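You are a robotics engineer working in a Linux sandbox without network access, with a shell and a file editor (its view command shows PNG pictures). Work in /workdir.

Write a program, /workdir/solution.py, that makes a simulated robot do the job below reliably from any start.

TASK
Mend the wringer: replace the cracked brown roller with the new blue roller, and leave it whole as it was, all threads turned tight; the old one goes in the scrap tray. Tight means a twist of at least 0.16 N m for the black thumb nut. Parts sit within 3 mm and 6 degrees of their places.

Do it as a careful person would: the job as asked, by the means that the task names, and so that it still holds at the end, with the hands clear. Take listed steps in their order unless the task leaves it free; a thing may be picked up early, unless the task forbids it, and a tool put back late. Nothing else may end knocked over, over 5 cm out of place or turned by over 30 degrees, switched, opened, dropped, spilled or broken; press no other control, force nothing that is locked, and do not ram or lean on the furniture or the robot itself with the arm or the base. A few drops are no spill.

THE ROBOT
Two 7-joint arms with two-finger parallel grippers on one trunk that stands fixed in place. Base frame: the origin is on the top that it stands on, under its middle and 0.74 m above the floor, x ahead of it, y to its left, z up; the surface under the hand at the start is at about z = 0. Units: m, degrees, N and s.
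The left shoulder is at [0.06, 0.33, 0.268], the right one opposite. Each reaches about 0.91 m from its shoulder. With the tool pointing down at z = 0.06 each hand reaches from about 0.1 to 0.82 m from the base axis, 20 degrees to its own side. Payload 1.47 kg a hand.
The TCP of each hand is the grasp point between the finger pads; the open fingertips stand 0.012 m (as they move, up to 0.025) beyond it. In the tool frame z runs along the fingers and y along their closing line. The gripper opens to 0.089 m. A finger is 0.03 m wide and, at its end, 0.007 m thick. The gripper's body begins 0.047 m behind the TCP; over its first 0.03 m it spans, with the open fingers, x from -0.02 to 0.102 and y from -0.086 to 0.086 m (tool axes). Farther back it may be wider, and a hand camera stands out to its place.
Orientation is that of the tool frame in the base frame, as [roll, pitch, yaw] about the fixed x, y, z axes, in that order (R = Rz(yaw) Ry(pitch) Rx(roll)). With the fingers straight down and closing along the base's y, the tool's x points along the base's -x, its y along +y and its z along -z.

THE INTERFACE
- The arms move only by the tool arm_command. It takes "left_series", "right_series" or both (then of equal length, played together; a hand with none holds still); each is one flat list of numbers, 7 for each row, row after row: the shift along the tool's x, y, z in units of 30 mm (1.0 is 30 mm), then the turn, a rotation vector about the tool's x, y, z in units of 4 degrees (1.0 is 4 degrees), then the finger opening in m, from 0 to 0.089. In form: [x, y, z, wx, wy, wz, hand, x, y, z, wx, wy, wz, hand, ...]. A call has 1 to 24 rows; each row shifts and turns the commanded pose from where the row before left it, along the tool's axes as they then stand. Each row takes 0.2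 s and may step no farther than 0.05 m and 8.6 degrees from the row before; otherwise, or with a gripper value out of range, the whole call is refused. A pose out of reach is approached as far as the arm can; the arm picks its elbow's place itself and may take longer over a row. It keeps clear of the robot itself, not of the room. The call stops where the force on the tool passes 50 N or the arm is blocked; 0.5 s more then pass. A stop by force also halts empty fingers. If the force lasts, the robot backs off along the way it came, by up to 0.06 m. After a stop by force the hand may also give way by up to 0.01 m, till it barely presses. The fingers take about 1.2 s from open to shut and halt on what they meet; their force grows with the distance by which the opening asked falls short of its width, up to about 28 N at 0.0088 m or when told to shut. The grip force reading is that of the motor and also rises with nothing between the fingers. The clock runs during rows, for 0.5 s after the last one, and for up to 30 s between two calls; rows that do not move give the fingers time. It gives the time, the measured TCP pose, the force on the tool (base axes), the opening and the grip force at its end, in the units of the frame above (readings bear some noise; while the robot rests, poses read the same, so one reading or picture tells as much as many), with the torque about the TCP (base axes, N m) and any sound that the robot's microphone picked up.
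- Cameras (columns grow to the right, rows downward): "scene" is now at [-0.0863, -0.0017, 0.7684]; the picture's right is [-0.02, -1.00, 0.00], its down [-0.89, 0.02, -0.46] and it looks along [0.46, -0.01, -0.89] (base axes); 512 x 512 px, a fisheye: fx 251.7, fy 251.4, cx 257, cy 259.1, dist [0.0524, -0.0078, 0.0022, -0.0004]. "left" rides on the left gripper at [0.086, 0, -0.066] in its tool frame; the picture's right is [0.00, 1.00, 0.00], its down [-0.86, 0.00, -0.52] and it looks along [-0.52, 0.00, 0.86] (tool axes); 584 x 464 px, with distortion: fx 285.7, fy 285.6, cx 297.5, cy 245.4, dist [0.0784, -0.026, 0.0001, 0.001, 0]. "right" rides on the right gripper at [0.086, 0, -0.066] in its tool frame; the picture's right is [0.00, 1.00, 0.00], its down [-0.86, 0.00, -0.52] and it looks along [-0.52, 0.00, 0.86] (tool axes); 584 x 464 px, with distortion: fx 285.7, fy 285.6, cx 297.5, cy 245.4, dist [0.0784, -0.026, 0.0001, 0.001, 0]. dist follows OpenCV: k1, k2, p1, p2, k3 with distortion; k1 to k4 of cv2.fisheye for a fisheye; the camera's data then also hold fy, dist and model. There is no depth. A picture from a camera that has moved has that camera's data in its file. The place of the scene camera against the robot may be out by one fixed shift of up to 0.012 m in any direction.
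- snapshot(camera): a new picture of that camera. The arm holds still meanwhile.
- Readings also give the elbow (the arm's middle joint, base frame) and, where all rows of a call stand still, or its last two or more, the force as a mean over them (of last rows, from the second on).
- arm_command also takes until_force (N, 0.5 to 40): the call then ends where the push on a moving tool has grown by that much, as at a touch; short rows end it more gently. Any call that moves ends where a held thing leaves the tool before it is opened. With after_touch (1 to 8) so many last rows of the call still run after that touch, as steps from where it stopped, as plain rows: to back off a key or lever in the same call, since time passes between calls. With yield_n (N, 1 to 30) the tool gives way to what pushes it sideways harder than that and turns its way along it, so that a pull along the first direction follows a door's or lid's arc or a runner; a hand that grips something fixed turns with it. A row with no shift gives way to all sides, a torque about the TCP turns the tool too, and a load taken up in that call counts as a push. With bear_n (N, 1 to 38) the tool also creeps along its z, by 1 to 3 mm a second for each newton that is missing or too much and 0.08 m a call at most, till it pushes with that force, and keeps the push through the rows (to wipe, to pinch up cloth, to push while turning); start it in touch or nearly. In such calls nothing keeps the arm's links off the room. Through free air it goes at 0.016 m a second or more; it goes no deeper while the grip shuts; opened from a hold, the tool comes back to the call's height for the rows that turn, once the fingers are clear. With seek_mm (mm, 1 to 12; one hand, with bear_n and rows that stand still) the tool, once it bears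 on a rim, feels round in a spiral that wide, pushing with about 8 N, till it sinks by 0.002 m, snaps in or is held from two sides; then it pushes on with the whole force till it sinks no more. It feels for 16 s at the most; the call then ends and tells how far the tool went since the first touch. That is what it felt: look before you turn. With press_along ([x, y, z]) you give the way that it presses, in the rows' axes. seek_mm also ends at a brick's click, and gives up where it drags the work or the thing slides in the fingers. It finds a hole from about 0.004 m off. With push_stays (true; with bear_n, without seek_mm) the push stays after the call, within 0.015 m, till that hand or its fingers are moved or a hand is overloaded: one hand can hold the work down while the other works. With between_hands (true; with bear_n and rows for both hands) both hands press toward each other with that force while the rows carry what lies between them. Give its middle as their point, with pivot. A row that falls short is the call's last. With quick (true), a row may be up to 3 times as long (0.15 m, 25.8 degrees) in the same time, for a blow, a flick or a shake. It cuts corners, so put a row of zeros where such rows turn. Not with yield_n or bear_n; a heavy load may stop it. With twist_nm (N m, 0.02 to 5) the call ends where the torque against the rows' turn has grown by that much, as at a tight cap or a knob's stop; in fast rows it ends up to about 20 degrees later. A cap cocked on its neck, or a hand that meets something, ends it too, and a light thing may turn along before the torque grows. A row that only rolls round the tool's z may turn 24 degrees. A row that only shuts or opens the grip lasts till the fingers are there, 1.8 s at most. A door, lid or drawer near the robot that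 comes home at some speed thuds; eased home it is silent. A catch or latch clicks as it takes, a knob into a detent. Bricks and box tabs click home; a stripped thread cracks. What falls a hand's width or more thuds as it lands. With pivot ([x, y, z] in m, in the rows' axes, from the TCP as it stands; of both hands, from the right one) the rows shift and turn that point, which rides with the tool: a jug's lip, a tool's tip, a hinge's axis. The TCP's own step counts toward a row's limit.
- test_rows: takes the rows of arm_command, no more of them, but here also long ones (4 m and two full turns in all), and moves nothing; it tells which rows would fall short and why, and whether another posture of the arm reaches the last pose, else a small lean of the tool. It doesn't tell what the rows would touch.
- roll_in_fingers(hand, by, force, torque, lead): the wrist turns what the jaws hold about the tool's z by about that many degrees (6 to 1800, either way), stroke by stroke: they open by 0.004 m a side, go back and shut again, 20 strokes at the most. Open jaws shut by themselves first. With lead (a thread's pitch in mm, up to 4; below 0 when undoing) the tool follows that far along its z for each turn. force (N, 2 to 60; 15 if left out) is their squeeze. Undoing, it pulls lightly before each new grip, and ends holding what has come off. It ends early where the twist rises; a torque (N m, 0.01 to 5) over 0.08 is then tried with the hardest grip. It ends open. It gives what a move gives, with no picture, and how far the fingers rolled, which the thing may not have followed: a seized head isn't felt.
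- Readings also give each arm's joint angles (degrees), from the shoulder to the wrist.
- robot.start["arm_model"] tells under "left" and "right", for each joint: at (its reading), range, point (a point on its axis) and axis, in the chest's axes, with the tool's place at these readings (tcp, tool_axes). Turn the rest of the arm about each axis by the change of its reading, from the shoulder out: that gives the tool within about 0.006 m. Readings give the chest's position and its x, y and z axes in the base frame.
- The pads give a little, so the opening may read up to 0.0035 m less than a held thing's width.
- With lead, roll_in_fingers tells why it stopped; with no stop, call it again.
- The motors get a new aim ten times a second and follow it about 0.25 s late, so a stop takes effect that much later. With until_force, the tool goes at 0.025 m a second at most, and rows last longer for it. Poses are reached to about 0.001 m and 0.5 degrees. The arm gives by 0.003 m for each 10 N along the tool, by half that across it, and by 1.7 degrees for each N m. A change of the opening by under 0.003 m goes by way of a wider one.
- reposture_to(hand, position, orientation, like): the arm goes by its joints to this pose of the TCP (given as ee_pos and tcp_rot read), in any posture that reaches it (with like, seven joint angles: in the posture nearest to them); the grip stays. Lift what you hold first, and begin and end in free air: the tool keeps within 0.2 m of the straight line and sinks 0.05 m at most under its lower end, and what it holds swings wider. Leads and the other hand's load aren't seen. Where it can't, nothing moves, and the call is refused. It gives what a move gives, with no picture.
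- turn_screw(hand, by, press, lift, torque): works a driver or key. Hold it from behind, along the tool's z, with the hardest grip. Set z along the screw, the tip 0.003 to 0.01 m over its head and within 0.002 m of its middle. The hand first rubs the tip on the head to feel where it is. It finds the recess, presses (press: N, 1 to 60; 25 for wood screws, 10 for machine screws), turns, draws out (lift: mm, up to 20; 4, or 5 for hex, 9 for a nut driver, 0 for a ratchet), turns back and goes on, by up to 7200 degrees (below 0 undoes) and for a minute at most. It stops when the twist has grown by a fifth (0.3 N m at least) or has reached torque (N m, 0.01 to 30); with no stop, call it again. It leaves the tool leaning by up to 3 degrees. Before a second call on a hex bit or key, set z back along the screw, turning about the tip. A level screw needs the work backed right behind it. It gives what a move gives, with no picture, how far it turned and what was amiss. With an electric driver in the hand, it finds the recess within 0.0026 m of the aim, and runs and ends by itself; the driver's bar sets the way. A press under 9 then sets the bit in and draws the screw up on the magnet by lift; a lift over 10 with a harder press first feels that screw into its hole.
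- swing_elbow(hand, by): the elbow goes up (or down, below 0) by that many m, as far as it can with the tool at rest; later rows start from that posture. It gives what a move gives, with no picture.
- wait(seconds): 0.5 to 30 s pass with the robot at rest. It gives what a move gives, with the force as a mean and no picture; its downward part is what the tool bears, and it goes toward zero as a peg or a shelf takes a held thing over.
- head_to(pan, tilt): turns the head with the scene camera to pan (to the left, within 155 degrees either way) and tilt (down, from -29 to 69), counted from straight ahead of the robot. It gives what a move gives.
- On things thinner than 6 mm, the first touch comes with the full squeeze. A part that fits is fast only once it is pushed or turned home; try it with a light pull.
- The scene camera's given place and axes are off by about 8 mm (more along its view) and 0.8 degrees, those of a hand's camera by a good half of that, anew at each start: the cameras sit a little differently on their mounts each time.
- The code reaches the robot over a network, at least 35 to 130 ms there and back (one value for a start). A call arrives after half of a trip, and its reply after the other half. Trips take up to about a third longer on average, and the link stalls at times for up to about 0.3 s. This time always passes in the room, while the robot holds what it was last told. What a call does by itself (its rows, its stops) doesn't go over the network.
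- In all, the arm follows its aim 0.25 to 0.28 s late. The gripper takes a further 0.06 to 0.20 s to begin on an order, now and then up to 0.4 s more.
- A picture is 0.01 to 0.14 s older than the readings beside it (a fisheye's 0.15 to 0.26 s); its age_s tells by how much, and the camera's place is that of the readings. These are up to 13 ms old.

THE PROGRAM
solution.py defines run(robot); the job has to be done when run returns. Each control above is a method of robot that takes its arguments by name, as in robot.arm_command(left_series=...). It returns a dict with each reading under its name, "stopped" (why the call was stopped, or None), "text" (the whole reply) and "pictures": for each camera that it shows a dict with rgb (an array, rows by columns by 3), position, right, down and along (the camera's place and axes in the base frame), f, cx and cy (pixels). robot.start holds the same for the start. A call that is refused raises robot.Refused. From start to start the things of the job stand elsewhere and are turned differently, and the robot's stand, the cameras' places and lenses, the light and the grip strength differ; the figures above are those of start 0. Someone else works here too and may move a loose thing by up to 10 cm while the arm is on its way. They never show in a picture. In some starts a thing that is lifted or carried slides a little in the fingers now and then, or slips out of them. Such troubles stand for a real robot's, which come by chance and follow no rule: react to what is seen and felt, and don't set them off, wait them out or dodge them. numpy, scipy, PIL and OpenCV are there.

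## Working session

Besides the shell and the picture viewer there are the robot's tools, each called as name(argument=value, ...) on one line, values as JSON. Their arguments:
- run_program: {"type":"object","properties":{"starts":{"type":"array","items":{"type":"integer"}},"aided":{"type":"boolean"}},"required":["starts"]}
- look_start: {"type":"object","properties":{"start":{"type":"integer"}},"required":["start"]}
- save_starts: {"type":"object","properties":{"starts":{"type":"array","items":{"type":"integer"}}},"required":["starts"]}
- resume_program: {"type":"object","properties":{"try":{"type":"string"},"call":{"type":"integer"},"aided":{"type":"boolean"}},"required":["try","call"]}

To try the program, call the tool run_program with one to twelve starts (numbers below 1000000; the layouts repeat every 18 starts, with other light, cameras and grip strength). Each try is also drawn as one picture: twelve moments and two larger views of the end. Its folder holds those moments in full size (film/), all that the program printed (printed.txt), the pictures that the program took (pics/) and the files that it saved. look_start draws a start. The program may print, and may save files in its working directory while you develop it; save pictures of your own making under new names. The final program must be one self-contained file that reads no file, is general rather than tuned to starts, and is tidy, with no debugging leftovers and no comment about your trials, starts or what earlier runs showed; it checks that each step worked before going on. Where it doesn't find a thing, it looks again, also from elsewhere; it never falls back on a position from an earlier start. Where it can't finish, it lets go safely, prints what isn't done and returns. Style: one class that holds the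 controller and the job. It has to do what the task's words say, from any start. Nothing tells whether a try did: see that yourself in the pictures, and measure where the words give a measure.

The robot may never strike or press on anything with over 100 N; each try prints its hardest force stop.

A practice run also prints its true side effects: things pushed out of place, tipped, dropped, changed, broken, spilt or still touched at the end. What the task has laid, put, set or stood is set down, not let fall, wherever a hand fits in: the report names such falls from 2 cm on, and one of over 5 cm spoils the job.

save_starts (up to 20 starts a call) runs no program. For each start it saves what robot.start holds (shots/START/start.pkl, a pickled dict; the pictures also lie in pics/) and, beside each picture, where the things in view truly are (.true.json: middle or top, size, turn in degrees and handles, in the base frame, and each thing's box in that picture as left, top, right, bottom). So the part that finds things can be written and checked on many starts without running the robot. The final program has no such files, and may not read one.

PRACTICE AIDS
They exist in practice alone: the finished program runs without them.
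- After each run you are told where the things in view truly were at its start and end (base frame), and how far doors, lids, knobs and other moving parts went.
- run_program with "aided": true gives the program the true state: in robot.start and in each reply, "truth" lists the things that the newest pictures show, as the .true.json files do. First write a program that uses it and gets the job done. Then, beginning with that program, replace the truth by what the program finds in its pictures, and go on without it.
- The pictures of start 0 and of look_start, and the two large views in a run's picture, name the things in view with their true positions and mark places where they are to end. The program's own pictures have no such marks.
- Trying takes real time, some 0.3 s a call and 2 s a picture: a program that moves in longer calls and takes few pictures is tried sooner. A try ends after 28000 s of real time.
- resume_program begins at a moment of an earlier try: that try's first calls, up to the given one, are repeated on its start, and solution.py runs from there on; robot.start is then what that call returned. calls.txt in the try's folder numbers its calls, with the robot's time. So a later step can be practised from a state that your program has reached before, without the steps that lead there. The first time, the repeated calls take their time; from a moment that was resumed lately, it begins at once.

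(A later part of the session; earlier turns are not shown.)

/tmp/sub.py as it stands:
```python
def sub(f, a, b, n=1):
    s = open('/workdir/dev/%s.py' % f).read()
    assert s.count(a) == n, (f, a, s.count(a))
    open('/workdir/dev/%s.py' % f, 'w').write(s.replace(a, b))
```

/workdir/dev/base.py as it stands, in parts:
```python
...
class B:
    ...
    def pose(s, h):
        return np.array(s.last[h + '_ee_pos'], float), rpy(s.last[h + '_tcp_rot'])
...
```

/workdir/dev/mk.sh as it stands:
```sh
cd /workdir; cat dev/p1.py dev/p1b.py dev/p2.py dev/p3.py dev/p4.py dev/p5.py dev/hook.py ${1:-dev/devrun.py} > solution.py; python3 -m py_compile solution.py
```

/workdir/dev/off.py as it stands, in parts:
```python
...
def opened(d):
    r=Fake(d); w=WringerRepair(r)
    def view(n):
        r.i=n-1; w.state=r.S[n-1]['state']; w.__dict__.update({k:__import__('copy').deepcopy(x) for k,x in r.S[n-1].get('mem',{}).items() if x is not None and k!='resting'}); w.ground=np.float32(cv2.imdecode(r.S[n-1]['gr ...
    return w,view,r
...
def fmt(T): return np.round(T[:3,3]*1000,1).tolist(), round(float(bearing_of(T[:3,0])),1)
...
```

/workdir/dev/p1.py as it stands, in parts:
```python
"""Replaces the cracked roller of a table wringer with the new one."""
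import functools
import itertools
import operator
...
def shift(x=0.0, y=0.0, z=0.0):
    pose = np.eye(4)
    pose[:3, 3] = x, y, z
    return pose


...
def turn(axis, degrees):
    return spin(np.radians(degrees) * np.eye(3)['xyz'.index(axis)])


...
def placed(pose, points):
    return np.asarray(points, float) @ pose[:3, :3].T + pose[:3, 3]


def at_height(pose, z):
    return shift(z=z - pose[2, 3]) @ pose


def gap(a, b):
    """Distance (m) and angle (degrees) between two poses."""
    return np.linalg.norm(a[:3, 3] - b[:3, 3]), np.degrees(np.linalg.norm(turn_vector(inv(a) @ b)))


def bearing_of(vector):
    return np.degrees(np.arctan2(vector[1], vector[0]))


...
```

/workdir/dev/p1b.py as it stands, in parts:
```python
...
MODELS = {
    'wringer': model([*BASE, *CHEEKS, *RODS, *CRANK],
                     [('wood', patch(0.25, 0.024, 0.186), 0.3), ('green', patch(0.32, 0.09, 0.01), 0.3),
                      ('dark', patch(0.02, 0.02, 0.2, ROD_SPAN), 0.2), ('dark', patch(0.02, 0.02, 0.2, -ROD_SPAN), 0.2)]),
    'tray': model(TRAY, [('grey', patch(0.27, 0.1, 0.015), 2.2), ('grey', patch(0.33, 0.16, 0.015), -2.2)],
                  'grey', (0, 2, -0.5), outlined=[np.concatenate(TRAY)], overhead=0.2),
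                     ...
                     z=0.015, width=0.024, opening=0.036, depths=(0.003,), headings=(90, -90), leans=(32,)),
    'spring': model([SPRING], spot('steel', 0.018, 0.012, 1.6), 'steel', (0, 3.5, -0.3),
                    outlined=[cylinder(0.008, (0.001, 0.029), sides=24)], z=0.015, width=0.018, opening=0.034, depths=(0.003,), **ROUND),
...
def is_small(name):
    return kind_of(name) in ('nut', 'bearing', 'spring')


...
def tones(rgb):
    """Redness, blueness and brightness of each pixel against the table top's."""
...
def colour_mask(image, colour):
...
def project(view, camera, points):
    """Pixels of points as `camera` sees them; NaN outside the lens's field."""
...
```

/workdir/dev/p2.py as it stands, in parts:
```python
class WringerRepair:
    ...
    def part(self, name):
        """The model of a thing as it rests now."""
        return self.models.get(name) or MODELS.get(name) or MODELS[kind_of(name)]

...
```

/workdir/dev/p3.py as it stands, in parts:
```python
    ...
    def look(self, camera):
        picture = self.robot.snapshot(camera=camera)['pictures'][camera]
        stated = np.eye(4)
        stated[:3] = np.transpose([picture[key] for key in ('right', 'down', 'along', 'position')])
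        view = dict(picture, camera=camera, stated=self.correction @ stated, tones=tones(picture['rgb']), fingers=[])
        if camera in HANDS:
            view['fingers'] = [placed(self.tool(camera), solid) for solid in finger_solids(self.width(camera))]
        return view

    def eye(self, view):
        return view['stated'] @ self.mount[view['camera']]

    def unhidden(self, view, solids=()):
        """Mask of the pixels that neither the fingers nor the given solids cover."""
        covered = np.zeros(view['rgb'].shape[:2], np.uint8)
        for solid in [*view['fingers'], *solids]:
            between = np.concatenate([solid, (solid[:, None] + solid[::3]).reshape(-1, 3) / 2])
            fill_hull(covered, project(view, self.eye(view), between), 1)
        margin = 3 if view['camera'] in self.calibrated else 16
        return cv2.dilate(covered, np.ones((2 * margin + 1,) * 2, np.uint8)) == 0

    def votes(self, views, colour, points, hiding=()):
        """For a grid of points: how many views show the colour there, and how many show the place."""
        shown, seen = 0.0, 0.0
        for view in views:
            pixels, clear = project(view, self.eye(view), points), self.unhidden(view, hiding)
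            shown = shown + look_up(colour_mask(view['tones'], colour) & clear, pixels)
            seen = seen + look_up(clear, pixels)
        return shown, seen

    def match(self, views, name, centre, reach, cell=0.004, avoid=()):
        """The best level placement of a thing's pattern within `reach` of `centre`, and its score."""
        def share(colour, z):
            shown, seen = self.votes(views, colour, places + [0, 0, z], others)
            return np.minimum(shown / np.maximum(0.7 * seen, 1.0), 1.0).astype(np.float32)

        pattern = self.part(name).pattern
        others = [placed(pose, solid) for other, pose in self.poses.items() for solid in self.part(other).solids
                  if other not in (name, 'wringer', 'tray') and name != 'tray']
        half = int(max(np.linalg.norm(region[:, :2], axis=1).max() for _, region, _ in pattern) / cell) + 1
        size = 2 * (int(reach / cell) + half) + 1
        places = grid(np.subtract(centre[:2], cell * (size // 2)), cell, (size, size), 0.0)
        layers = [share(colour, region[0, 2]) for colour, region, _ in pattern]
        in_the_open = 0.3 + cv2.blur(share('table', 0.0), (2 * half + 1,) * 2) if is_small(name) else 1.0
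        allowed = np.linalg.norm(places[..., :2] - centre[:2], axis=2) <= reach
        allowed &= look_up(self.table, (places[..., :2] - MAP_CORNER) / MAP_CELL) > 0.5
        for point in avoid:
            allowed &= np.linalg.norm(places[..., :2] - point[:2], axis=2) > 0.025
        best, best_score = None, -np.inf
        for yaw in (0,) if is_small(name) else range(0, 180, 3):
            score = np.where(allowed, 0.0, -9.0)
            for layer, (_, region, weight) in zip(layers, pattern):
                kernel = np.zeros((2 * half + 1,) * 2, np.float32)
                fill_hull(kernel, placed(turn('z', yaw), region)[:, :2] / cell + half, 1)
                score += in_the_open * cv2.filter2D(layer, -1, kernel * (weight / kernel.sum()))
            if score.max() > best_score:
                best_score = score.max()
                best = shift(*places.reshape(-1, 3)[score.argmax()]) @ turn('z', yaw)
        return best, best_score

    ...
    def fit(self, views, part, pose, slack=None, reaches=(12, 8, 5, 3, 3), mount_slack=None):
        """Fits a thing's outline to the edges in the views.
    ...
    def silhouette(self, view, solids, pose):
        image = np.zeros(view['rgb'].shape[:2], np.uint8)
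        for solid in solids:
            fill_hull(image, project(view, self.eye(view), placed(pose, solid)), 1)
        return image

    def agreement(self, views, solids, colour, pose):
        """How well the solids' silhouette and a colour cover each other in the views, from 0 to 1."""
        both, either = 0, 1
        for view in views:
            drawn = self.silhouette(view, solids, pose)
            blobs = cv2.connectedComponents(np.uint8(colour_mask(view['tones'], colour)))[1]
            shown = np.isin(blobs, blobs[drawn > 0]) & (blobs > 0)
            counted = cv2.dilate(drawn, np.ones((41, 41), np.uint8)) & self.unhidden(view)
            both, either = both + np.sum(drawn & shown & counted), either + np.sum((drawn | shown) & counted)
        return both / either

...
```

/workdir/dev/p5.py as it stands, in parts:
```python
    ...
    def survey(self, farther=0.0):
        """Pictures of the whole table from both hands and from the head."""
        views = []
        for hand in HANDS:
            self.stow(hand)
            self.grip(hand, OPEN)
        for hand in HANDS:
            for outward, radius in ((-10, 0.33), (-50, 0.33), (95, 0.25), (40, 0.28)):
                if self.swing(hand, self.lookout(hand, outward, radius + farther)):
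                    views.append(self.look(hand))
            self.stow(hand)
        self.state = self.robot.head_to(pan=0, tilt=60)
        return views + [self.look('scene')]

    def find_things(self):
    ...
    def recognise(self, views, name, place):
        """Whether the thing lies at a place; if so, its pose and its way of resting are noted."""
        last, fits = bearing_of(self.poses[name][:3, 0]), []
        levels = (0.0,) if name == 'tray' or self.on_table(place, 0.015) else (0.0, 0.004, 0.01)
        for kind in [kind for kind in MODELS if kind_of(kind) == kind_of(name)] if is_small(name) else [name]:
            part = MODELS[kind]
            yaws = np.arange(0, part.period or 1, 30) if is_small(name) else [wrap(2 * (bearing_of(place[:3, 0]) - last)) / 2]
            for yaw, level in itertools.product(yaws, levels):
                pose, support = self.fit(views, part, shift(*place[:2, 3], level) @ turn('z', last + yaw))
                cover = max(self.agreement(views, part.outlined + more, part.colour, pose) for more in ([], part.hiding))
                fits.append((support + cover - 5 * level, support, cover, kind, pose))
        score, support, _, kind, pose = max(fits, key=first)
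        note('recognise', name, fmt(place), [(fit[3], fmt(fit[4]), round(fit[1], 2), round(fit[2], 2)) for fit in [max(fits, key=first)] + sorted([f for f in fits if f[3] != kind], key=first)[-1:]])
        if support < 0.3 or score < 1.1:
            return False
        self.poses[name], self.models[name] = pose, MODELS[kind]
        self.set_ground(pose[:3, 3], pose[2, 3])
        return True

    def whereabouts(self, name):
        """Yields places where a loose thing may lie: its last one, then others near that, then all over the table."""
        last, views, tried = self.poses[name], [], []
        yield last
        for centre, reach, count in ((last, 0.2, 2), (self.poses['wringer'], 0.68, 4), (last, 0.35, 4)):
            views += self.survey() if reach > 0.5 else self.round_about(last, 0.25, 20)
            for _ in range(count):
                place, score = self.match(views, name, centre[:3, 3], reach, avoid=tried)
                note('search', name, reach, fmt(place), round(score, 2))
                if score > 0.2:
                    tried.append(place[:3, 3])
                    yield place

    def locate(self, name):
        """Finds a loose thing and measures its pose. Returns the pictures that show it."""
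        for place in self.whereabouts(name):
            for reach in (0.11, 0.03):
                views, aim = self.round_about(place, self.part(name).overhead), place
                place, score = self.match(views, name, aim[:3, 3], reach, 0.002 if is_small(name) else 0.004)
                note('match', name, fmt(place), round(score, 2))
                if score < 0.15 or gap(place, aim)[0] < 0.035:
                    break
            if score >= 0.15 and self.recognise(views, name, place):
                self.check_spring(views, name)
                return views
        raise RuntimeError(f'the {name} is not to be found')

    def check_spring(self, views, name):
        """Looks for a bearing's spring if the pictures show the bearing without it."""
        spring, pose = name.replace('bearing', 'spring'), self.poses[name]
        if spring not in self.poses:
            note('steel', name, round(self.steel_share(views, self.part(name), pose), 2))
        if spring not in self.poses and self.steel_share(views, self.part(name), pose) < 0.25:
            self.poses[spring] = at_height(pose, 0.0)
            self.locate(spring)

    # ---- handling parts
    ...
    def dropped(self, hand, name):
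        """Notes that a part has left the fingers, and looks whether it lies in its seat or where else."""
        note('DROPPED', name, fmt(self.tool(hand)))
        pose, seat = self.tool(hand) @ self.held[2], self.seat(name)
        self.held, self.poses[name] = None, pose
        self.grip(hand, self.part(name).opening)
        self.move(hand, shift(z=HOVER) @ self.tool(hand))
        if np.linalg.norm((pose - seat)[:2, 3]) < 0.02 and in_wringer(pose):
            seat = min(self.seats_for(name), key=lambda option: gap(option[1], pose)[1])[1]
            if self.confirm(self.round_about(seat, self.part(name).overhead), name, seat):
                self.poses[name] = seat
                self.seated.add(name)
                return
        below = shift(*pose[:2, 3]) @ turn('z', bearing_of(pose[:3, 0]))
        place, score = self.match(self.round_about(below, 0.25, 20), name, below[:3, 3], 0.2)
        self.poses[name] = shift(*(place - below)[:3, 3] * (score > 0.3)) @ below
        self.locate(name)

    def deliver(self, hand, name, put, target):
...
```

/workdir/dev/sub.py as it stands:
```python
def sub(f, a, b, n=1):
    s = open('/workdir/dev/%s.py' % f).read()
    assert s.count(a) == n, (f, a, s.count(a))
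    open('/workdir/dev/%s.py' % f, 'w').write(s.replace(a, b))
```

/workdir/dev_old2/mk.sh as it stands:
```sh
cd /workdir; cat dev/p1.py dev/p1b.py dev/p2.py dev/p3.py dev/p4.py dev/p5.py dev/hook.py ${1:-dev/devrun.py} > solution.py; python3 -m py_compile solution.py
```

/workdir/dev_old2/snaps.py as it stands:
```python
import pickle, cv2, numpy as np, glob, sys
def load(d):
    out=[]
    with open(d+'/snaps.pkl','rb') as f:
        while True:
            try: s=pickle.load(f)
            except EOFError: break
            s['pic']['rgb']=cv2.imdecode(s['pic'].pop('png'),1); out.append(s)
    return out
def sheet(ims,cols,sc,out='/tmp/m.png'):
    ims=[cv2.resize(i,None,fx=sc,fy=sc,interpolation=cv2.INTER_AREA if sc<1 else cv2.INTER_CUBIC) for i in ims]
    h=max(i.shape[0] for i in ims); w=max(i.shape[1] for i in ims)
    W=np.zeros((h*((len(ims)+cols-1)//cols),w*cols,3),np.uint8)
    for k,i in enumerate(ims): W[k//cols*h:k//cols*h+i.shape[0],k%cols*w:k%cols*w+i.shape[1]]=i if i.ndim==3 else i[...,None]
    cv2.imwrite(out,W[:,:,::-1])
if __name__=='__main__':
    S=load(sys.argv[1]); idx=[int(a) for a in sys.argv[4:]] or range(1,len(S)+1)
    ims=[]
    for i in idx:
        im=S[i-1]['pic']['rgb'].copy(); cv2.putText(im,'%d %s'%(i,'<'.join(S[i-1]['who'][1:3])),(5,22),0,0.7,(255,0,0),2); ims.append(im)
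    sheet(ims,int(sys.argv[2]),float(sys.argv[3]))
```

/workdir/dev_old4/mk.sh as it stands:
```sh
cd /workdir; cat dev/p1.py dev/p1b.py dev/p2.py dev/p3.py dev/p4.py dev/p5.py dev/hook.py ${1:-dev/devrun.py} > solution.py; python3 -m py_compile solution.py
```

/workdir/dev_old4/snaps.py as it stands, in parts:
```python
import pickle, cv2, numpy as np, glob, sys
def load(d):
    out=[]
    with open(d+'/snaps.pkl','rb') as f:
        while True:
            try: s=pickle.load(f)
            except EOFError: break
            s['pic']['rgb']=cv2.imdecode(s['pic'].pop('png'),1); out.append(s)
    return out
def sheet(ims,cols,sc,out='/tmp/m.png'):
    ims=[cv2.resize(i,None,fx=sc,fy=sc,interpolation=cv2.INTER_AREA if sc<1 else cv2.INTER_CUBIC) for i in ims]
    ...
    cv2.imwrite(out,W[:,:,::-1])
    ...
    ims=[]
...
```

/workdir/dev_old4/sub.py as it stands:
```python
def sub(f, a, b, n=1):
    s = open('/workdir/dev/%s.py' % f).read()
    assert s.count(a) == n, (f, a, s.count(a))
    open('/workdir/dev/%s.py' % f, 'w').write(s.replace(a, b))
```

View /tmp/m.png

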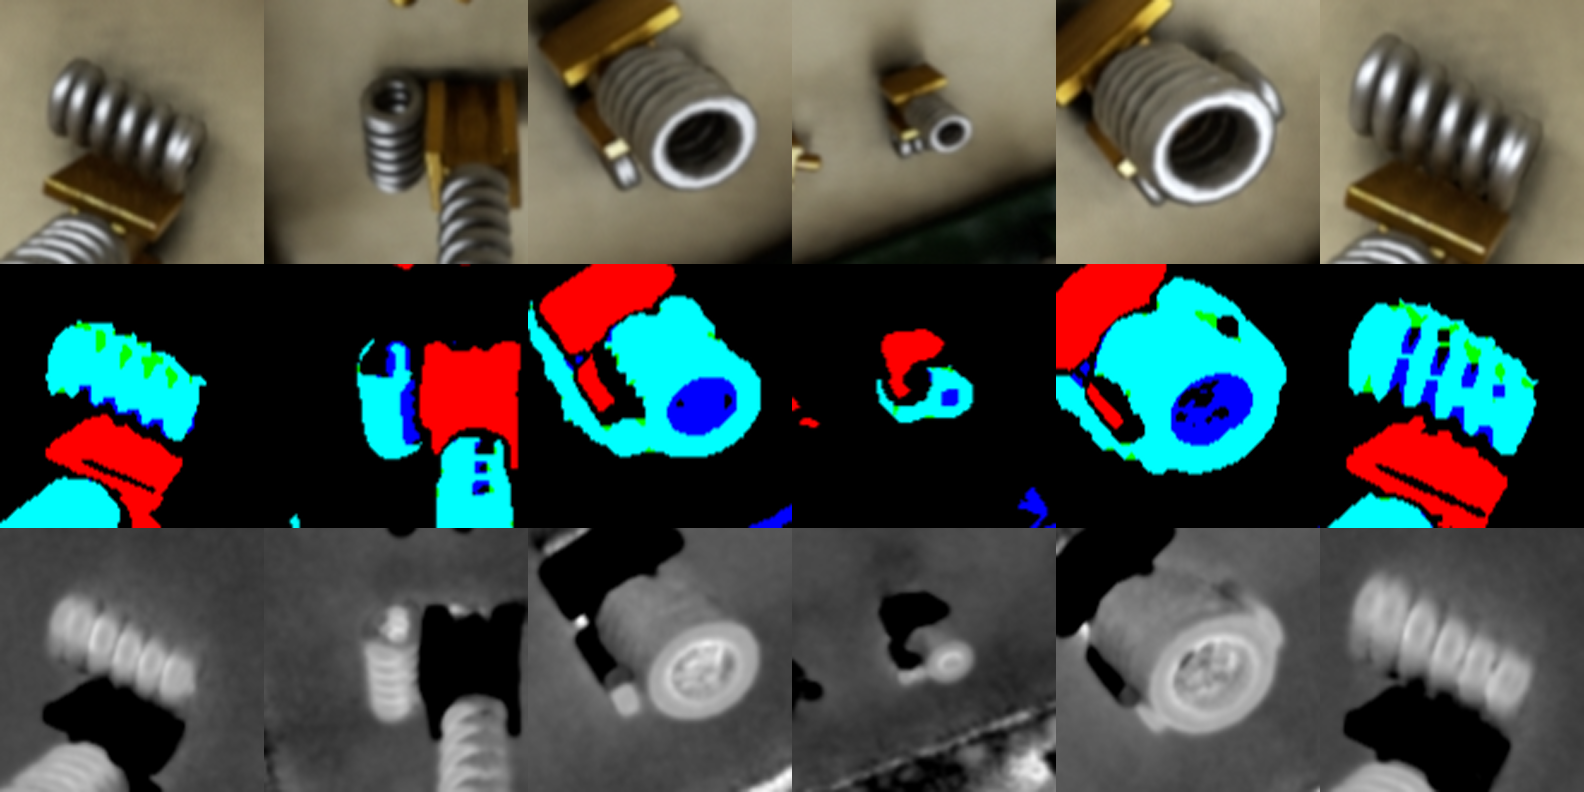

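```bash
cd /workdir && cat > /tmp/e.py <<'EOF'
exec(open('/workdir/dev/sub.py').read())
sub('p3', "tones=tones(picture['rgb']), fingers=[])", "tones=tones(picture['rgb']), covers=[])")
sub('p3', "view['fingers'] = [placed", "view['covers'] = [placed")
sub('p3', '''"""Mask of the pixels that neither the fingers nor the given solids cover."""''', '''"""Mask of the pixels that neither the view's covers, such as the fingers, nor the given solids hide."""''')
sub('p3', "[*view['fingers'], *solids]", "[*view['covers'], *solids]")
sub('p3', '''    def votes(self, views, colour, points, hiding=()):''', '''    def singled_out(self, views, name):
        """The views with the other parts covered up."""
        others = [placed(pose, solid) for other, pose in self.poses.items() for solid in self.part(other).solids
                  if other not in (name, 'wringer', 'tray') and name != 'tray']
        return [dict(view, covers=view['covers'] + others) for view in views]

    def votes(self, views, colour, points):''')
sub('p3', "self.unhidden(view, hiding)\n", "self.unhidden(view)\n")
sub('p3', "places + [0, 0, z], others)", "places + [0, 0, z])")
sub('p3', '''        pattern = self.part(name).pattern
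        others = [placed(pose, solid) for other, pose in self.poses.items() for solid in self.part(other).solids
                  if other not in (name, 'wringer', 'tray') and name != 'tray']
''', '''        pattern, views = self.part(name).pattern, self.singled_out(views, name)
''')
sub('p5', "last, fits = bearing_of(self.poses[name][:3, 0]), []", "last, fits, views = bearing_of(self.poses[name][:3, 0]), [], self.singled_out(views, name)")
EOF
python3 /tmp/e.py; cat > dev/t30.py <<'EOF'
exec(open('/workdir/dev/off.py').read())
w,view,r=opened('/workdir/runs/017_start25')
def fresh(ns):
    V=[view(n) for n in ns]; w.poses['near spring']=shift(0.386,0.083); return V
for ns in ((87,88,89),(108,109,110),(135,136,137)):
    V=fresh(ns); print([(t['centre'],t['yaw']) for t in V[0]['truth'] if 'spring' in t['name']])
    nm='near spring'
    pl,sc=w.match(V,nm,np.array([0.386,0.083,0]),0.11,0.002); print(nm,fmt(pl),sc); t=time.time(); print(w.recognise(V,nm,pl),time.time()-t)
    V=fresh(ns); print(w.recognise(V,nm,shift(0.362,0.009)))
EOF
python3 dev/t30.py 2>&1 | grep -v Warn
```

```text
[([0.362, 0.009, 0.009], -5.0), ([0.385, 0.011, 0.043], -7.0)]
near spring ([356.0, -1.0, 0.0], 0.0) 0.5747244656085968
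# recognise near spring ([356.0, -1.0, 0.0], 0.0) [('lying spring', ([361.0, 7.4, 0.0], 61.7), (0.39), (0.46)), ('spring', ([359.6, 0.5, 0.0], 0.0), (0.27), (0.46))]
False 1.3964505195617676
# recognise near spring ([362.0, 9.0, 0.0], 0.0) [('lying spring', ([362.0, 7.8, 0.0], 91.3), (0.39), (0.39)), ('spring', ([362.0, 9.0, 0.0], 0.0), 0.0, (0.04))]
False
[([0.362, 0.009, 0.009], -5.0), ([0.385, 0.011, 0.043], -7.0)]
near spring ([472.0, 127.0, 0.0], 0.0) 1.4987134039402008
# recognise near spring ([472.0, 127.0, 0.0], 0.0) [('spring', ([470.3, 127.7, 0.0], 0.0), (0.48), (0.01)), ('lying spring', ([473.7, 133.0, 0.0], 62.8), (0.35), (0.0))]
False 1.5364742279052734
# recognise near spring ([362.0, 9.0, 0.0], 0.0) [('lying spring', ([362.0, 7.9, 0.0], 92.1), (0.37), (0.45)), ('spring', ([362.0, 9.0, 0.0], 0.0), 0.0, (0.07))]
False
[([0.362, 0.009, 0.009], -5.0), ([0.385, 0.011, 0.043], -9.0)]
near spring ([408.0, 91.0, 0.0], 0.0) 1.5076984763145447
# recognise near spring ([408.0, 91.0, 0.0], 0.0) [('spring', ([409.8, 91.5, 0.0], 0.0), (0.36), (0.03)), ('lying spring', ([411.9, 91.2, 0.0], 135.5), (0.31), (0.02))]
False 1.8849000930786133
# recognise near spring ([362.0, 9.0, 0.0], 0.0) [('lying spring', ([362.3, 7.4, 0.0], 88.1), (0.4), (0.35)), ('spring', ([362.0, 9.0, 0.0], 0.0), 0.0, (0.13))]
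False
```

```bash
cd /workdir && cat > dev/t31.py <<'EOF'
exec(open('/workdir/dev/off.py').read())
w,view,r=opened('/workdir/runs/017_start25')
ns=[87,88,89,108,109,110]
rows=[[],[]]
for mix in ((0,3.5,-0.3),(0,6,-0.3),(0,6,-0.8),(0,5,-1.0)):
  for g in ((87,88,89),(108,109,110),(135,136,137)):
    V=w.singled_out([view(n) for n in g],'near spring'); MODELS['lying spring'].mix=mix
    p,s=w.fit(V,MODELS['lying spring'],shift(0.362,0.009)@turn('z',90)); print(mix,fmt(p),round(s,2),[round(w.agreement([v],MODELS['lying spring'].outlined,'steel',p),2) for v in V])
for n in ns:
    v=w.singled_out([view(n)],'near spring')[0]; pose=shift(0.362,0.0078)@turn('z',88)
    c=project(v,w.eye(v),np.array([0.362,0.009,0.009])); 
    def crop(im): return cv2.resize(cv2.getRectSubPix(im,(110,110),tuple(c)),None,fx=2.4,fy=2.4,interpolation=cv2.INTER_CUBIC)
    rows[0].append(crop(v['rgb']))
    rows[1].append(crop(np.dstack([w.silhouette(v,MODELS['lying spring'].outlined,pose)*255,colour_mask(v['tones'],'steel')*255,~w.unhidden(v)*255]).astype(np.uint8)))
sheet(sum(rows,[]),len(ns),1)
EOF
python3 dev/t31.py
```

```text
(0, 3.5, -0.3) ([362.0, 7.8, 0.0], 91.3) 0.39 [np.float64(0.59), np.float64(0.08), np.float64(0.09)]
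(0, 3.5, -0.3) ([362.0, 7.9, 0.0], 92.1) 0.37 [np.float64(0.56), np.float64(0.22), np.float64(0.04)]
(0, 3.5, -0.3) ([362.3, 7.4, 0.0], 88.1) 0.4 [np.float64(0.51), np.float64(0.04), np.float64(0.0)]
(0, 6, -0.3) ([362.2, 7.8, 0.0], 91.2) 0.48 [np.float64(0.57), np.float64(0.07), np.float64(0.08)]
(0, 6, -0.3) ([362.5, 7.8, 0.0], 89.8) 0.54 [np.float64(0.51), np.float64(0.15), np.float64(0.03)]
(0, 6, -0.3) ([362.6, 7.3, 0.0], 86.2) 0.71 [np.float64(0.49), np.float64(0.0), np.float64(0.01)]
(0, 6, -0.8) ([361.1, 8.1, 0.0], 93.2) 0.53 [np.float64(0.66), np.float64(0.22), np.float64(0.09)]
(0, 6, -0.8) ([361.8, 7.9, 0.0], 91.4) 0.62 [np.float64(0.57), np.float64(0.21), np.float64(0.06)]
(0, 6, -0.8) ([361.6, 7.6, 0.0], 87.6) 0.45 [np.float64(0.56), np.float64(0.07), np.float64(0.01)]
(0, 5, -1.0) ([360.9, 8.3, 0.0], 91.1) 0.59 [np.float64(0.68), np.float64(0.26), np.float64(0.08)]
(0, 5, -1.0) ([361.5, 7.9, 0.0], 89.3) 0.62 [np.float64(0.62), np.float64(0.2), np.float64(0.08)]
(0, 5, -1.0) ([361.0, 7.8, 0.0], 90.1) 0.53 [np.float64(0.6), np.float64(0.25), np.float64(0.01)]
```

View /tmp/m.png

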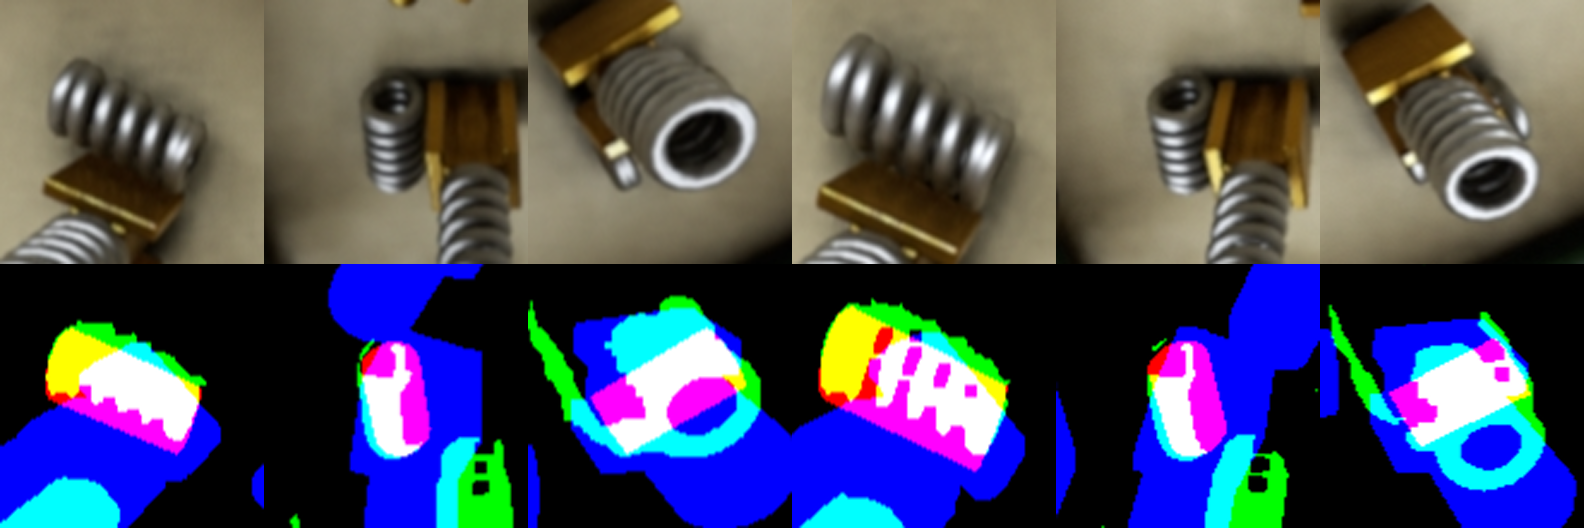

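```bash
cd /workdir && cat > /tmp/e.py <<'EOF'
exec(open('/workdir/dev/sub.py').read())
sub('p1', "import functools\n", "import contextlib\nimport functools\n")
sub('p1b', "'steel', (0, 3.5, -0.3),", "'steel', (0, 5, -0.8),")
sub('p5', "last, fits, views = bearing_of(self.poses[name][:3, 0]), [], self.singled_out(views, name)", "last, fits, views = bearing_of(self.poses.get(name, place)[:3, 0]), [], self.singled_out(views, name)")
sub('p5', '''    def whereabouts(self, name):''', '''    def whereabouts(self, name, last):''')
sub('p5', "        last, views, tried = self.poses[name], [], []\n", "        views, tried = [], []\n")
sub('p5', '''    def locate(self, name):
        """Finds a loose thing and measures its pose. Returns the pictures that show it."""
        for place in self.whereabouts(name):''', '''    def locate(self, name, last=None):
        """Finds a loose thing and measures its pose. Returns the pictures that show it."""
        for place in self.whereabouts(name, self.poses[name] if last is None else last):''')
sub('p5', '''                self.check_spring(views, name)
                return views
''', '''                return views
''')
sub('p5', '''            self.poses[spring] = at_height(pose, 0.0)
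            self.locate(spring)
''', '''            self.locate(spring, at_height(pose, 0.0))

    def review(self, name):
        """Finds a part that has fallen, and the loose parts round it, which it may have knocked."""
        views = {name: self.locate(name)}
        for other in sorted(set(self.poses) - self.seated - {name, 'wringer', 'tray'}):
            with contextlib.suppress(RuntimeError):
                if gap(self.poses[other], self.poses[name])[0] < (0.1 if is_small(name) else 0.25):
                    views[other] = self.locate(other)
        for part in views:
            with contextlib.suppress(RuntimeError):
                self.check_spring(views[part], part)
''')
sub('p5', '''        self.poses[name] = shift(*(place - below)[:3, 3] * (score > 0.3)) @ below
        self.locate(name)
''', '''        self.poses[name] = shift(*(place - below)[:3, 3] * (score > 0.3)) @ below
        self.review(name)
''')
EOF
python3 /tmp/e.py; sh dev/mk.sh
```

```text
(no output)
```

run_program(starts=[19,30,23,25,46,50,51,52,53,42,44,45], aided=true)

```text
start 19: the program ran to its end; ended at 1353 s after 692 calls; force stops 0; side effects: none; picture: runs/018_start19/film.png
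truly, at the start (base frame, m): white geared roller middle [0.194, 0.32, 0.062], turned -90.0 degrees; blue roller middle [0.057, 0.507, 0.02], turned -67.0 degrees; pressure bar middle [0.194, 0.32, 0.176], turned -90.0 degrees; bronze bearing middle [0.195, 0.425, 0.129], turned -90.0 degrees; pressure spring middle [0.195, 0.425, 0.151], turned -90.0 degrees; black thumb nut middle [0.195, 0.47, 0.195], turned -90.0 degrees; black thumb nut middle [0.195, 0.17, 0.195], turned -90.0 degrees; cracked brown roller middle [0.194, 0.32, 0.102], turned -90.0 degrees; wringer scrap top [0.265, -0.03, 0.004], turned -90.0 degrees
truly, at the end (base frame, m): white geared roller middle [0.196, 0.32, 0.062], turned -90.0 degrees; blue roller middle [0.195, 0.319, 0.102], turned -90.0 degrees; pressure bar middle [0.195, 0.321, 0.176], turned -90.0 degrees; bronze bearing middle [0.194, 0.214, 0.129], turned -90.0 degrees; pressure spring middle [0.195, 0.214, 0.151], turned -90.0 degrees; black thumb nut middle [0.195, 0.47, 0.195], turned 43.0 degrees; black thumb nut middle [0.195, 0.17, 0.195], turned 40.0 degrees; cracked brown roller middle [0.264, -0.029, 0.024], turned 180.0 degrees; wringer scrap top [0.265, -0.03, 0.004], turned -90.0 degrees; leaflet middle [0.486, 0.383, 0.133], turned -69.0 degrees
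done 1352.6

start 30: the program ran to its end; ended at 110 s after 62 calls; force stops 0; side effects: none; picture: runs/018_start30/film.png
truly, at the start (base frame, m): white geared roller middle [0.194, 0.32, 0.062], turned -90.0 degrees; blue roller middle [0.058, 0.624, 0.02], turned 88.0 degrees; pressure bar middle [0.194, 0.32, 0.176], turned -90.0 degrees; bronze bearing middle [0.195, 0.425, 0.129], turned -90.0 degrees; pressure spring middle [0.195, 0.425, 0.151], turned -90.0 degrees; black thumb nut middle [0.195, 0.47, 0.195], turned -90.0 degrees; black thumb nut middle [0.195, 0.17, 0.195], turned -90.0 degrees; cracked brown roller middle [0.194, 0.32, 0.102], turned -90.0 degrees; wringer scrap top [0.265, -0.03, 0.004], turned -90.0 degrees; scrap tray middle [0.265, -0.03, 0.015], turned -90.0 degrees
truly, at the end (base frame, m): white geared roller middle [0.194, 0.32, 0.062], turned -90.0 degrees; blue roller middle [0.058, 0.624, 0.02], turned 88.0 degrees; pressure bar middle [0.194, 0.32, 0.176], turned -90.0 degrees; black thumb nut middle [0.195, 0.47, 0.195], turned -90.0 degrees; black thumb nut middle [0.195, 0.17, 0.195], turned -90.0 degrees; cracked brown roller middle [0.194, 0.32, 0.102], turned -90.0 degrees; wringer scrap top [0.265, -0.03, 0.004], turned -90.0 degrees; leaflet middle [0.481, 0.358, 0.133], turned -72.0 degrees
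Stopped, as the near nut is not to be seen on the wringer. Not done: take off the far nut, take off the near nut, lift out the bar, lift out the far bearing, lift out the near bearing, scrap the old roller, put in the new roller, put in the near bearing, put in the far bearing, put in the bar, screw on the near nut, screw on the far nut, check the old roller
done 110.1

start 23: the program ran to its end; ended at 819 s after 362 calls; force stops 0; side effects: none; picture: runs/018_start23/film.png
truly, at the start (base frame, m): white geared roller middle [0.294, 0.02, 0.062], turned -90.0 degrees; blue roller middle [0.12, 0.221, 0.02], turned -4.0 degrees; pressure bar middle [0.294, 0.02, 0.176], turned -90.0 degrees; bronze bearing middle [0.295, 0.125, 0.129], turned -90.0 degrees; black thumb nut middle [0.295, 0.17, 0.195], turned -90.0 degrees; black thumb nut middle [0.295, -0.13, 0.195], turned -90.0 degrees; cracked brown roller middle [0.294, 0.02, 0.102], turned -90.0 degrees; wringer scrap top [0.365, -0.33, 0.004], turned -90.0 degrees; leaflet middle [0.569, -0.018, 0.133], turned -97.0 degrees; scrap tray middle [0.365, -0.33, 0.015], turned -90.0 degrees
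truly, at the end (base frame, m): white geared roller middle [0.294, 0.02, 0.062], turned -90.0 degrees; blue roller middle [0.12, 0.221, 0.02], turned -4.0 degrees; pressure bar middle [0.331, 0.491, 0.01], turned 0.0 degrees; bronze bearing middle [0.19, 0.09, 0.021], turned -90.0 degrees; pressure spring middle [0.19, 0.091, 0.043], turned -90.0 degrees; bronze bearing middle [0.225, -0.082, 0.021], turned -91.0 degrees; pressure spring middle [0.224, -0.083, 0.043], turned -100.0 degrees; black thumb nut middle [0.432, 0.21, 0.009], turned 153.0 degrees; black thumb nut middle [0.17, 0.011, 0.009], turned -40.0 degrees; cracked brown roller middle [0.444, 0.021, 0.02], turned -89.0 degrees; wringer scrap top [0.365, -0.33, 0.004], turned -90.0 degrees
Stopped, as no hand can move the old roller. Not done: scrap the old roller, put in the new roller, put in the near bearing, put in the far bearing, put in the bar, screw on the near nut, screw on the far nut, check the old roller
done 819.0

start 25: the program ran to its end; ended at 1275 s after 609 calls; force stops 0; side effects: none; picture: runs/018_start25/film.png
truly, at the start (base frame, m): white geared roller middle [0.244, 0.07, 0.062], turned -90.0 degrees; blue roller middle [0.426, 0.204, 0.02], turned -72.0 degrees; pressure bar middle [0.244, 0.07, 0.176], turned -90.0 degrees; black thumb nut middle [0.245, 0.22, 0.195], turned -90.0 degrees; black thumb nut middle [0.245, -0.08, 0.195], turned -90.0 degrees; cracked brown roller middle [0.244, 0.07, 0.102], turned -90.0 degrees; wringer scrap top [0.315, -0.28, 0.004], turned -90.0 degrees
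truly, at the end (base frame, m): white geared roller middle [0.244, 0.07, 0.062], turned -90.0 degrees; blue roller middle [0.245, 0.07, 0.102], turned -90.0 degrees; pressure bar middle [0.245, 0.07, 0.176], turned -90.0 degrees; black thumb nut middle [0.245, 0.22, 0.195], turned 34.0 degrees; black thumb nut middle [0.245, -0.08, 0.195], turned 9.0 degrees; cracked brown roller middle [0.314, -0.281, 0.024], turned 180.0 degrees; wringer scrap top [0.315, -0.28, 0.004], turned -90.0 degrees
done 1275.1

start 46: the program ran to its end; ended at 1312 s after 720 calls; force stops 0; side effects: none; picture: runs/018_start46/film.png
truly, at the start (base frame, m): white geared roller middle [0.195, 0.32, 0.062], turned -90.0 degrees; blue roller middle [0.063, 0.631, 0.02], turned -57.0 degrees; pressure bar middle [0.194, 0.32, 0.176], turned -90.0 degrees; bronze bearing middle [0.195, 0.425, 0.129], turned -90.0 degrees; pressure spring middle [0.195, 0.425, 0.151], turned -90.0 degrees; black thumb nut middle [0.195, 0.47, 0.195], turned -90.0 degrees; black thumb nut middle [0.195, 0.17, 0.195], turned -90.0 degrees; cracked brown roller middle [0.195, 0.32, 0.102], turned -90.0 degrees; wringer scrap top [0.265, -0.03, 0.004], turned -90.0 degrees; scrap tray middle [0.265, -0.03, 0.015], turned -90.0 degrees
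truly, at the end (base frame, m): white geared roller middle [0.195, 0.32, 0.062], turned -90.0 degrees; blue roller middle [0.195, 0.32, 0.102], turned -90.0 degrees; pressure bar middle [0.195, 0.32, 0.176], turned -90.0 degrees; bronze bearing middle [0.195, 0.215, 0.129], turned -90.0 degrees; pressure spring middle [0.194, 0.215, 0.151], turned -90.0 degrees; black thumb nut middle [0.195, 0.47, 0.195], turned -46.0 degrees; black thumb nut middle [0.195, 0.17, 0.195], turned 41.0 degrees; cracked brown roller middle [0.266, -0.03, 0.024], turned 180.0 degrees; wringer scrap top [0.265, -0.03, 0.004], turned -90.0 degrees
done 1311.5

start 50: the program ran to its end; ended at 1772 s after 836 calls; force stops 0; side effects: none; picture: runs/018_start50/film.png
truly, at the start (base frame, m): white geared roller middle [0.195, 0.32, 0.062], turned -90.0 degrees; blue roller middle [-0.002, 0.724, 0.02], turned 39.0 degrees; pressure bar middle [0.194, 0.32, 0.176], turned -90.0 degrees; bronze bearing middle [0.195, 0.425, 0.129], turned -90.0 degrees; pressure spring middle [0.195, 0.425, 0.151], turned -90.0 degrees; black thumb nut middle [0.195, 0.47, 0.195], turned -90.0 degrees; black thumb nut middle [0.195, 0.17, 0.195], turned -90.0 degrees; cracked brown roller middle [0.195, 0.32, 0.102], turned -90.0 degrees; wringer scrap top [0.265, -0.03, 0.004], turned -90.0 degrees; scrap tray middle [0.265, -0.03, 0.015], turned -90.0 degrees
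truly, at the end (base frame, m): white geared roller middle [0.195, 0.32, 0.062], turned -90.0 degrees; blue roller middle [0.195, 0.32, 0.102], turned -90.0 degrees; pressure bar middle [0.194, 0.319, 0.176], turned -90.0 degrees; black thumb nut middle [0.195, 0.47, 0.195], turned 22.0 degrees; black thumb nut middle [0.369, 0.183, 0.014], turned -13.0 degrees; cracked brown roller middle [0.265, -0.031, 0.024], turned -180.0 degrees; wringer scrap top [0.265, -0.031, 0.004], turned -90.0 degrees
Stopped, as the far nut is not to be found. Not done: screw on the far nut, check the old roller
done 1772.1

start 51: the program ran to its end; ended at 1330 s after 659 calls; force stops 0; side effects: none; picture: runs/018_start51/film.png
truly, at the start (base frame, m): white geared roller middle [0.195, 0.32, 0.062], turned -90.0 degrees; blue roller middle [0.145, 0.53, 0.02], turned 163.0 degrees; pressure bar middle [0.194, 0.32, 0.176], turned -90.0 degrees; bronze bearing middle [0.195, 0.425, 0.129], turned -90.0 degrees; pressure spring middle [0.195, 0.425, 0.151], turned -90.0 degrees; black thumb nut middle [0.195, 0.47, 0.195], turned -90.0 degrees; black thumb nut middle [0.195, 0.17, 0.195], turned -90.0 degrees; cracked brown roller middle [0.195, 0.32, 0.102], turned -90.0 degrees; wringer scrap top [0.265, -0.03, 0.004], turned -90.0 degrees; scrap tray middle [0.265, -0.03, 0.015], turned -90.0 degrees
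truly, at the end (base frame, m): white geared roller middle [0.195, 0.32, 0.062], turned -90.0 degrees; blue roller middle [0.195, 0.32, 0.102], turned 90.0 degrees; pressure bar middle [0.195, 0.32, 0.176], turned -90.0 degrees; bronze bearing middle [0.195, 0.215, 0.129], turned -90.0 degrees; pressure spring middle [0.195, 0.215, 0.151], turned -90.0 degrees; black thumb nut middle [0.195, 0.47, 0.195], turned 43.0 degrees; black thumb nut middle [0.195, 0.17, 0.195], turned 35.0 degrees; cracked brown roller middle [0.264, -0.028, 0.024], turned 0.0 degrees; wringer scrap top [0.265, -0.03, 0.004], turned -90.0 degrees; leaflet middle [0.488, 0.324, 0.133], turned -81.0 degrees
done 1329.9

start 52: the program ran to its end; ended at 1136 s after 479 calls; force stops 0; side effects: none; picture: runs/018_start52/film.png
truly, at the start (base frame, m): white geared roller middle [0.294, 0.02, 0.062], turned -90.0 degrees; blue roller middle [0.194, 0.216, 0.02], turned 73.0 degrees; pressure bar middle [0.294, 0.02, 0.176], turned -90.0 degrees; black thumb nut middle [0.295, 0.17, 0.195], turned -90.0 degrees; black thumb nut middle [0.295, -0.13, 0.195], turned -90.0 degrees; cracked brown roller middle [0.294, 0.02, 0.102], turned -90.0 degrees; wringer scrap top [0.365, -0.33, 0.004], turned -90.0 degrees; leaflet middle [0.586, 0.088, 0.133], turned -98.0 degrees
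truly, at the end (base frame, m): white geared roller middle [0.294, 0.02, 0.062], turned -90.0 degrees; blue roller middle [0.194, 0.216, 0.02], turned 73.0 degrees; pressure bar middle [0.327, 0.491, 0.01], turned 0.0 degrees; pressure spring middle [0.19, 0.03, 0.043], turned -120.0 degrees; bronze bearing middle [0.169, -0.032, 0.021], turned -90.0 degrees; black thumb nut middle [0.389, 0.23, 0.009], turned 91.0 degrees; black thumb nut middle [0.41, 0.008, 0.009], turned 143.0 degrees; cracked brown roller middle [0.366, -0.332, 0.024], turned 180.0 degrees; wringer scrap top [0.365, -0.33, 0.004], turned -90.0 degrees
Stopped, as the tray is not to be found. Not done: scrap the old roller, put in the new roller, put in the near bearing, put in the far bearing, put in the bar, screw on the near nut, screw on the far nut, check the old roller
done 1135.5

start 53: the program ran to its end; ended at 1336 s after 617 calls; force stops 0; side effects: none; picture: runs/018_start53/film.png
truly, at the start (base frame, m): white geared roller middle [0.294, 0.32, 0.062], turned -90.0 degrees; pressure bar middle [0.294, 0.32, 0.176], turned -90.0 degrees; black thumb nut middle [0.295, 0.47, 0.195], turned -90.0 degrees; black thumb nut middle [0.295, 0.17, 0.195], turned -90.0 degrees; cracked brown roller middle [0.294, 0.32, 0.102], turned -90.0 degrees; wringer scrap top [0.365, -0.03, 0.004], turned -90.0 degrees
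truly, at the end (base frame, m): white geared roller middle [0.294, 0.32, 0.062], turned -90.0 degrees; blue roller middle [0.296, 0.32, 0.102], turned -90.0 degrees; pressure bar middle [0.295, 0.32, 0.176], turned -90.0 degrees; bronze bearing middle [0.295, 0.425, 0.129], turned -90.0 degrees; bronze bearing middle [0.294, 0.215, 0.129], turned -90.0 degrees; pressure spring middle [0.294, 0.215, 0.151], turned -90.0 degrees; black thumb nut middle [0.295, 0.47, 0.195], turned 27.0 degrees; black thumb nut middle [0.295, 0.17, 0.195], turned 54.0 degrees; cracked brown roller middle [0.35, -0.029, 0.024], turned 179.0 degrees; wringer scrap top [0.365, -0.03, 0.004], turned -90.0 degrees
done 1335.9

start 42: the program ran to its end; ended at 1358 s after 610 calls; force stops 0; side effects: none; picture: runs/018_start42/film.png
truly, at the start (base frame, m): white geared roller middle [0.294, 0.02, 0.062], turned -90.0 degrees; blue roller middle [0.162, 0.163, 0.02], turned -105.0 degrees; pressure bar middle [0.294, 0.02, 0.176], turned -90.0 degrees; bronze bearing middle [0.295, 0.125, 0.129], turned -90.0 degrees; black thumb nut middle [0.295, 0.17, 0.195], turned -90.0 degrees; black thumb nut middle [0.295, -0.13, 0.195], turned -90.0 degrees; cracked brown roller middle [0.294, 0.02, 0.102], turned -90.0 degrees; wringer scrap top [0.365, -0.33, 0.004], turned -90.0 degrees; leaflet middle [0.648, -0.002, 0.133], turned -89.0 degrees; scrap tray middle [0.365, -0.33, 0.015], turned -90.0 degrees
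truly, at the end (base frame, m): white geared roller middle [0.294, 0.02, 0.062], turned -90.0 degrees; blue roller middle [0.295, 0.021, 0.102], turned -90.0 degrees; pressure bar middle [0.295, 0.02, 0.176], turned -90.0 degrees; bronze bearing middle [0.295, -0.086, 0.129], turned -90.0 degrees; black thumb nut middle [0.295, 0.17, 0.195], turned 13.0 degrees; black thumb nut middle [0.295, -0.13, 0.195], turned 59.0 degrees; cracked brown roller middle [0.365, -0.328, 0.024], turned 180.0 degrees; wringer scrap top [0.365, -0.33, 0.004], turned -90.0 degrees
done 1358.0

start 44: the program ran to its end; ended at 1385 s after 648 calls; force stops 0; side effects: none; picture: runs/018_start44/film.png
truly, at the start (base frame, m): white geared roller middle [0.294, 0.32, 0.062], turned -90.0 degrees; blue roller middle [0.113, 0.499, 0.02], turned -48.0 degrees; pressure bar middle [0.294, 0.32, 0.176], turned -90.0 degrees; bronze bearing middle [0.295, 0.425, 0.129], turned -90.0 degrees; black thumb nut middle [0.295, 0.47, 0.195], turned -90.0 degrees; black thumb nut middle [0.295, 0.17, 0.195], turned -90.0 degrees; cracked brown roller middle [0.294, 0.32, 0.102], turned -90.0 degrees; wringer scrap top [0.365, -0.03, 0.004], turned -90.0 degrees
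truly, at the end (base frame, m): white geared roller middle [0.294, 0.32, 0.062], turned -90.0 degrees; blue roller middle [0.295, 0.321, 0.102], turned -90.0 degrees; pressure bar middle [0.295, 0.321, 0.176], turned -90.0 degrees; bronze bearing middle [0.295, 0.426, 0.129], turned -90.0 degrees; bronze bearing middle [0.295, 0.215, 0.129], turned -90.0 degrees; pressure spring middle [0.294, 0.214, 0.151], turned -90.0 degrees; black thumb nut middle [0.295, 0.47, 0.195], turned 40.0 degrees; black thumb nut middle [0.295, 0.17, 0.195], turned 24.0 degrees; cracked brown roller middle [0.364, -0.028, 0.024], turned 180.0 degrees; wringer scrap top [0.365, -0.03, 0.004], turned -90.0 degrees
done 1384.9

start 45: the program ran to its end; ended at 1271 s after 656 calls; force stops 0; side effects: none; picture: runs/018_start45/film.png
truly, at the start (base frame, m): white geared roller middle [0.294, 0.32, 0.062], turned -90.0 degrees; blue roller middle [0.071, 0.518, 0.02], turned 81.0 degrees; pressure bar middle [0.294, 0.32, 0.176], turned -90.0 degrees; black thumb nut middle [0.295, 0.47, 0.195], turned -90.0 degrees; black thumb nut middle [0.295, 0.17, 0.195], turned -90.0 degrees; cracked brown roller middle [0.294, 0.32, 0.102], turned -90.0 degrees; wringer scrap top [0.365, -0.03, 0.004], turned -90.0 degrees
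truly, at the end (base frame, m): white geared roller middle [0.294, 0.32, 0.062], turned -90.0 degrees; blue roller middle [0.296, 0.321, 0.102], turned -90.0 degrees; pressure bar middle [0.295, 0.32, 0.176], turned -90.0 degrees; bronze bearing middle [0.294, 0.426, 0.129], turned -90.0 degrees; bronze bearing middle [0.294, 0.215, 0.129], turned -90.0 degrees; pressure spring middle [0.294, 0.215, 0.151], turned -90.0 degrees; black thumb nut middle [0.295, 0.47, 0.195], turned 25.0 degrees; black thumb nut middle [0.295, 0.17, 0.195], turned 56.0 degrees; cracked brown roller middle [0.365, -0.028, 0.024], turned 179.0 degrees; wringer scrap top [0.365, -0.03, 0.004], turned -90.0 degrees
done 1270.6
```

```bash
cd /workdir; for s in 30 23 52; do echo == $s; grep -E "^#" runs/018_start$s/log.txt | grep -vE "set down|recentre" | cut -c1-220 | tail -14; done
```

```text
== 30
# found wringer ([206.0, 318.0, 0.0], 87.0) 0.73
# found tray ([272.0, -30.0, 0.0], 177.0) 0.7
# found new roller ([62.0, 630.0, 0.0], 90.0) 0.88
# rod far nut ([195.9, 170.6, 186.7], -93.0) 0.93
# rod far nut ([195.9, 170.5, 186.7], -93.0) 0.9
# rod near nut ([213.2, 464.4, 186.6], -93.0) 0.1
# Traceback (most recent call last):
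== 23
# match far bearing ([223.9, -84.6, 0.0], 0.0) 0.99
# recognise far bearing ([223.9, -84.6, 0.0], 0.0) [('bearing', ([226.0, -82.4, 0.0], -91.4), (0.98), (0.76)), ('edgewise bearing', ([225.7, -82.4, 0.0], -1.4), (0.63), (0.59))]
# match near nut ([431.9, 210.1, 0.0], 0.0) 1.18
# recognise near nut ([431.9, 210.1, 0.0], 0.0) [('nut', ([432.4, 210.2, 0.0], 115.9), (0.98), (0.83)), ('upturned nut', ([432.3, 210.1, 0.0], 115.9), (0.69), (0.79))]
# steel far bearing 0.54
# match old roller ([440.9, 20.8, 0.0], 87.0) 0.76
# recognise old roller ([440.9, 20.8, 0.0], 87.0) [('old roller', ([444.9, 20.7, 0.0], -89.4), (0.94), (0.81))]
# match tray ([374.2, -329.4, 0.0], 3.0) 0.73
# recognise tray ([374.2, -329.4, 0.0], 3.0) [('tray', ([366.3, -329.0, 0.0], -180.0), (0.58), (0.95))]
# match tray ([374.3, -329.0, 0.0], 3.0) 0.73
# recognise tray ([374.3, -329.0, 0.0], 3.0) [('tray', ([365.8, -328.8, 0.0], -180.0), (0.62), (0.95))]
# recognise old roller ([444.9, 20.7, 0.0], -89.4) [('old roller', ([444.1, 16.5, 0.0], -89.2), (0.89), (0.74))]
# in tray [[-0.077, -0.463, 0.0], [-0.08, -0.227, 0.0]]
# Traceback (most recent call last):
== 52
# match tray ([77.0, -301.3, 0.0], 42.0) 0.32
# recognise tray ([77.0, -301.3, 0.0], 42.0) [('tray', ([83.1, -307.1, 0.0], -134.3), (0.0), (0.23))]
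# search tray 0.35 ([417.0, -341.3, 0.0], 0.0) 0.36
# match tray ([365.0, -333.3, 0.0], 3.0) 0.47
# match tray ([353.0, -333.3, 0.0], 0.0) 0.48
# recognise tray ([353.0, -333.3, 0.0], 0.0) [('tray', ([360.8, -329.0, 0.0], -179.7), (0.29), (0.7))]
# search tray 0.35 ([357.0, -357.3, 0.0], 0.0) 0.35
# match tray ([353.0, -333.3, 0.0], 0.0) 0.48
# recognise tray ([353.0, -333.3, 0.0], 0.0) [('tray', ([360.9, -330.3, 0.0], -179.7), (0.24), (0.7))]
# search tray 0.35 ([313.0, -333.3, 0.0], 3.0) 0.34
# match tray ([353.0, -333.3, 0.0], 3.0) 0.51
# match tray ([369.0, -333.3, 0.0], 3.0) 0.49
# recognise tray ([369.0, -333.3, 0.0], 3.0) [('tray', ([360.9, -329.1, 0.0], -179.8), (0.27), (0.69))]
# Traceback (most recent call last):
```

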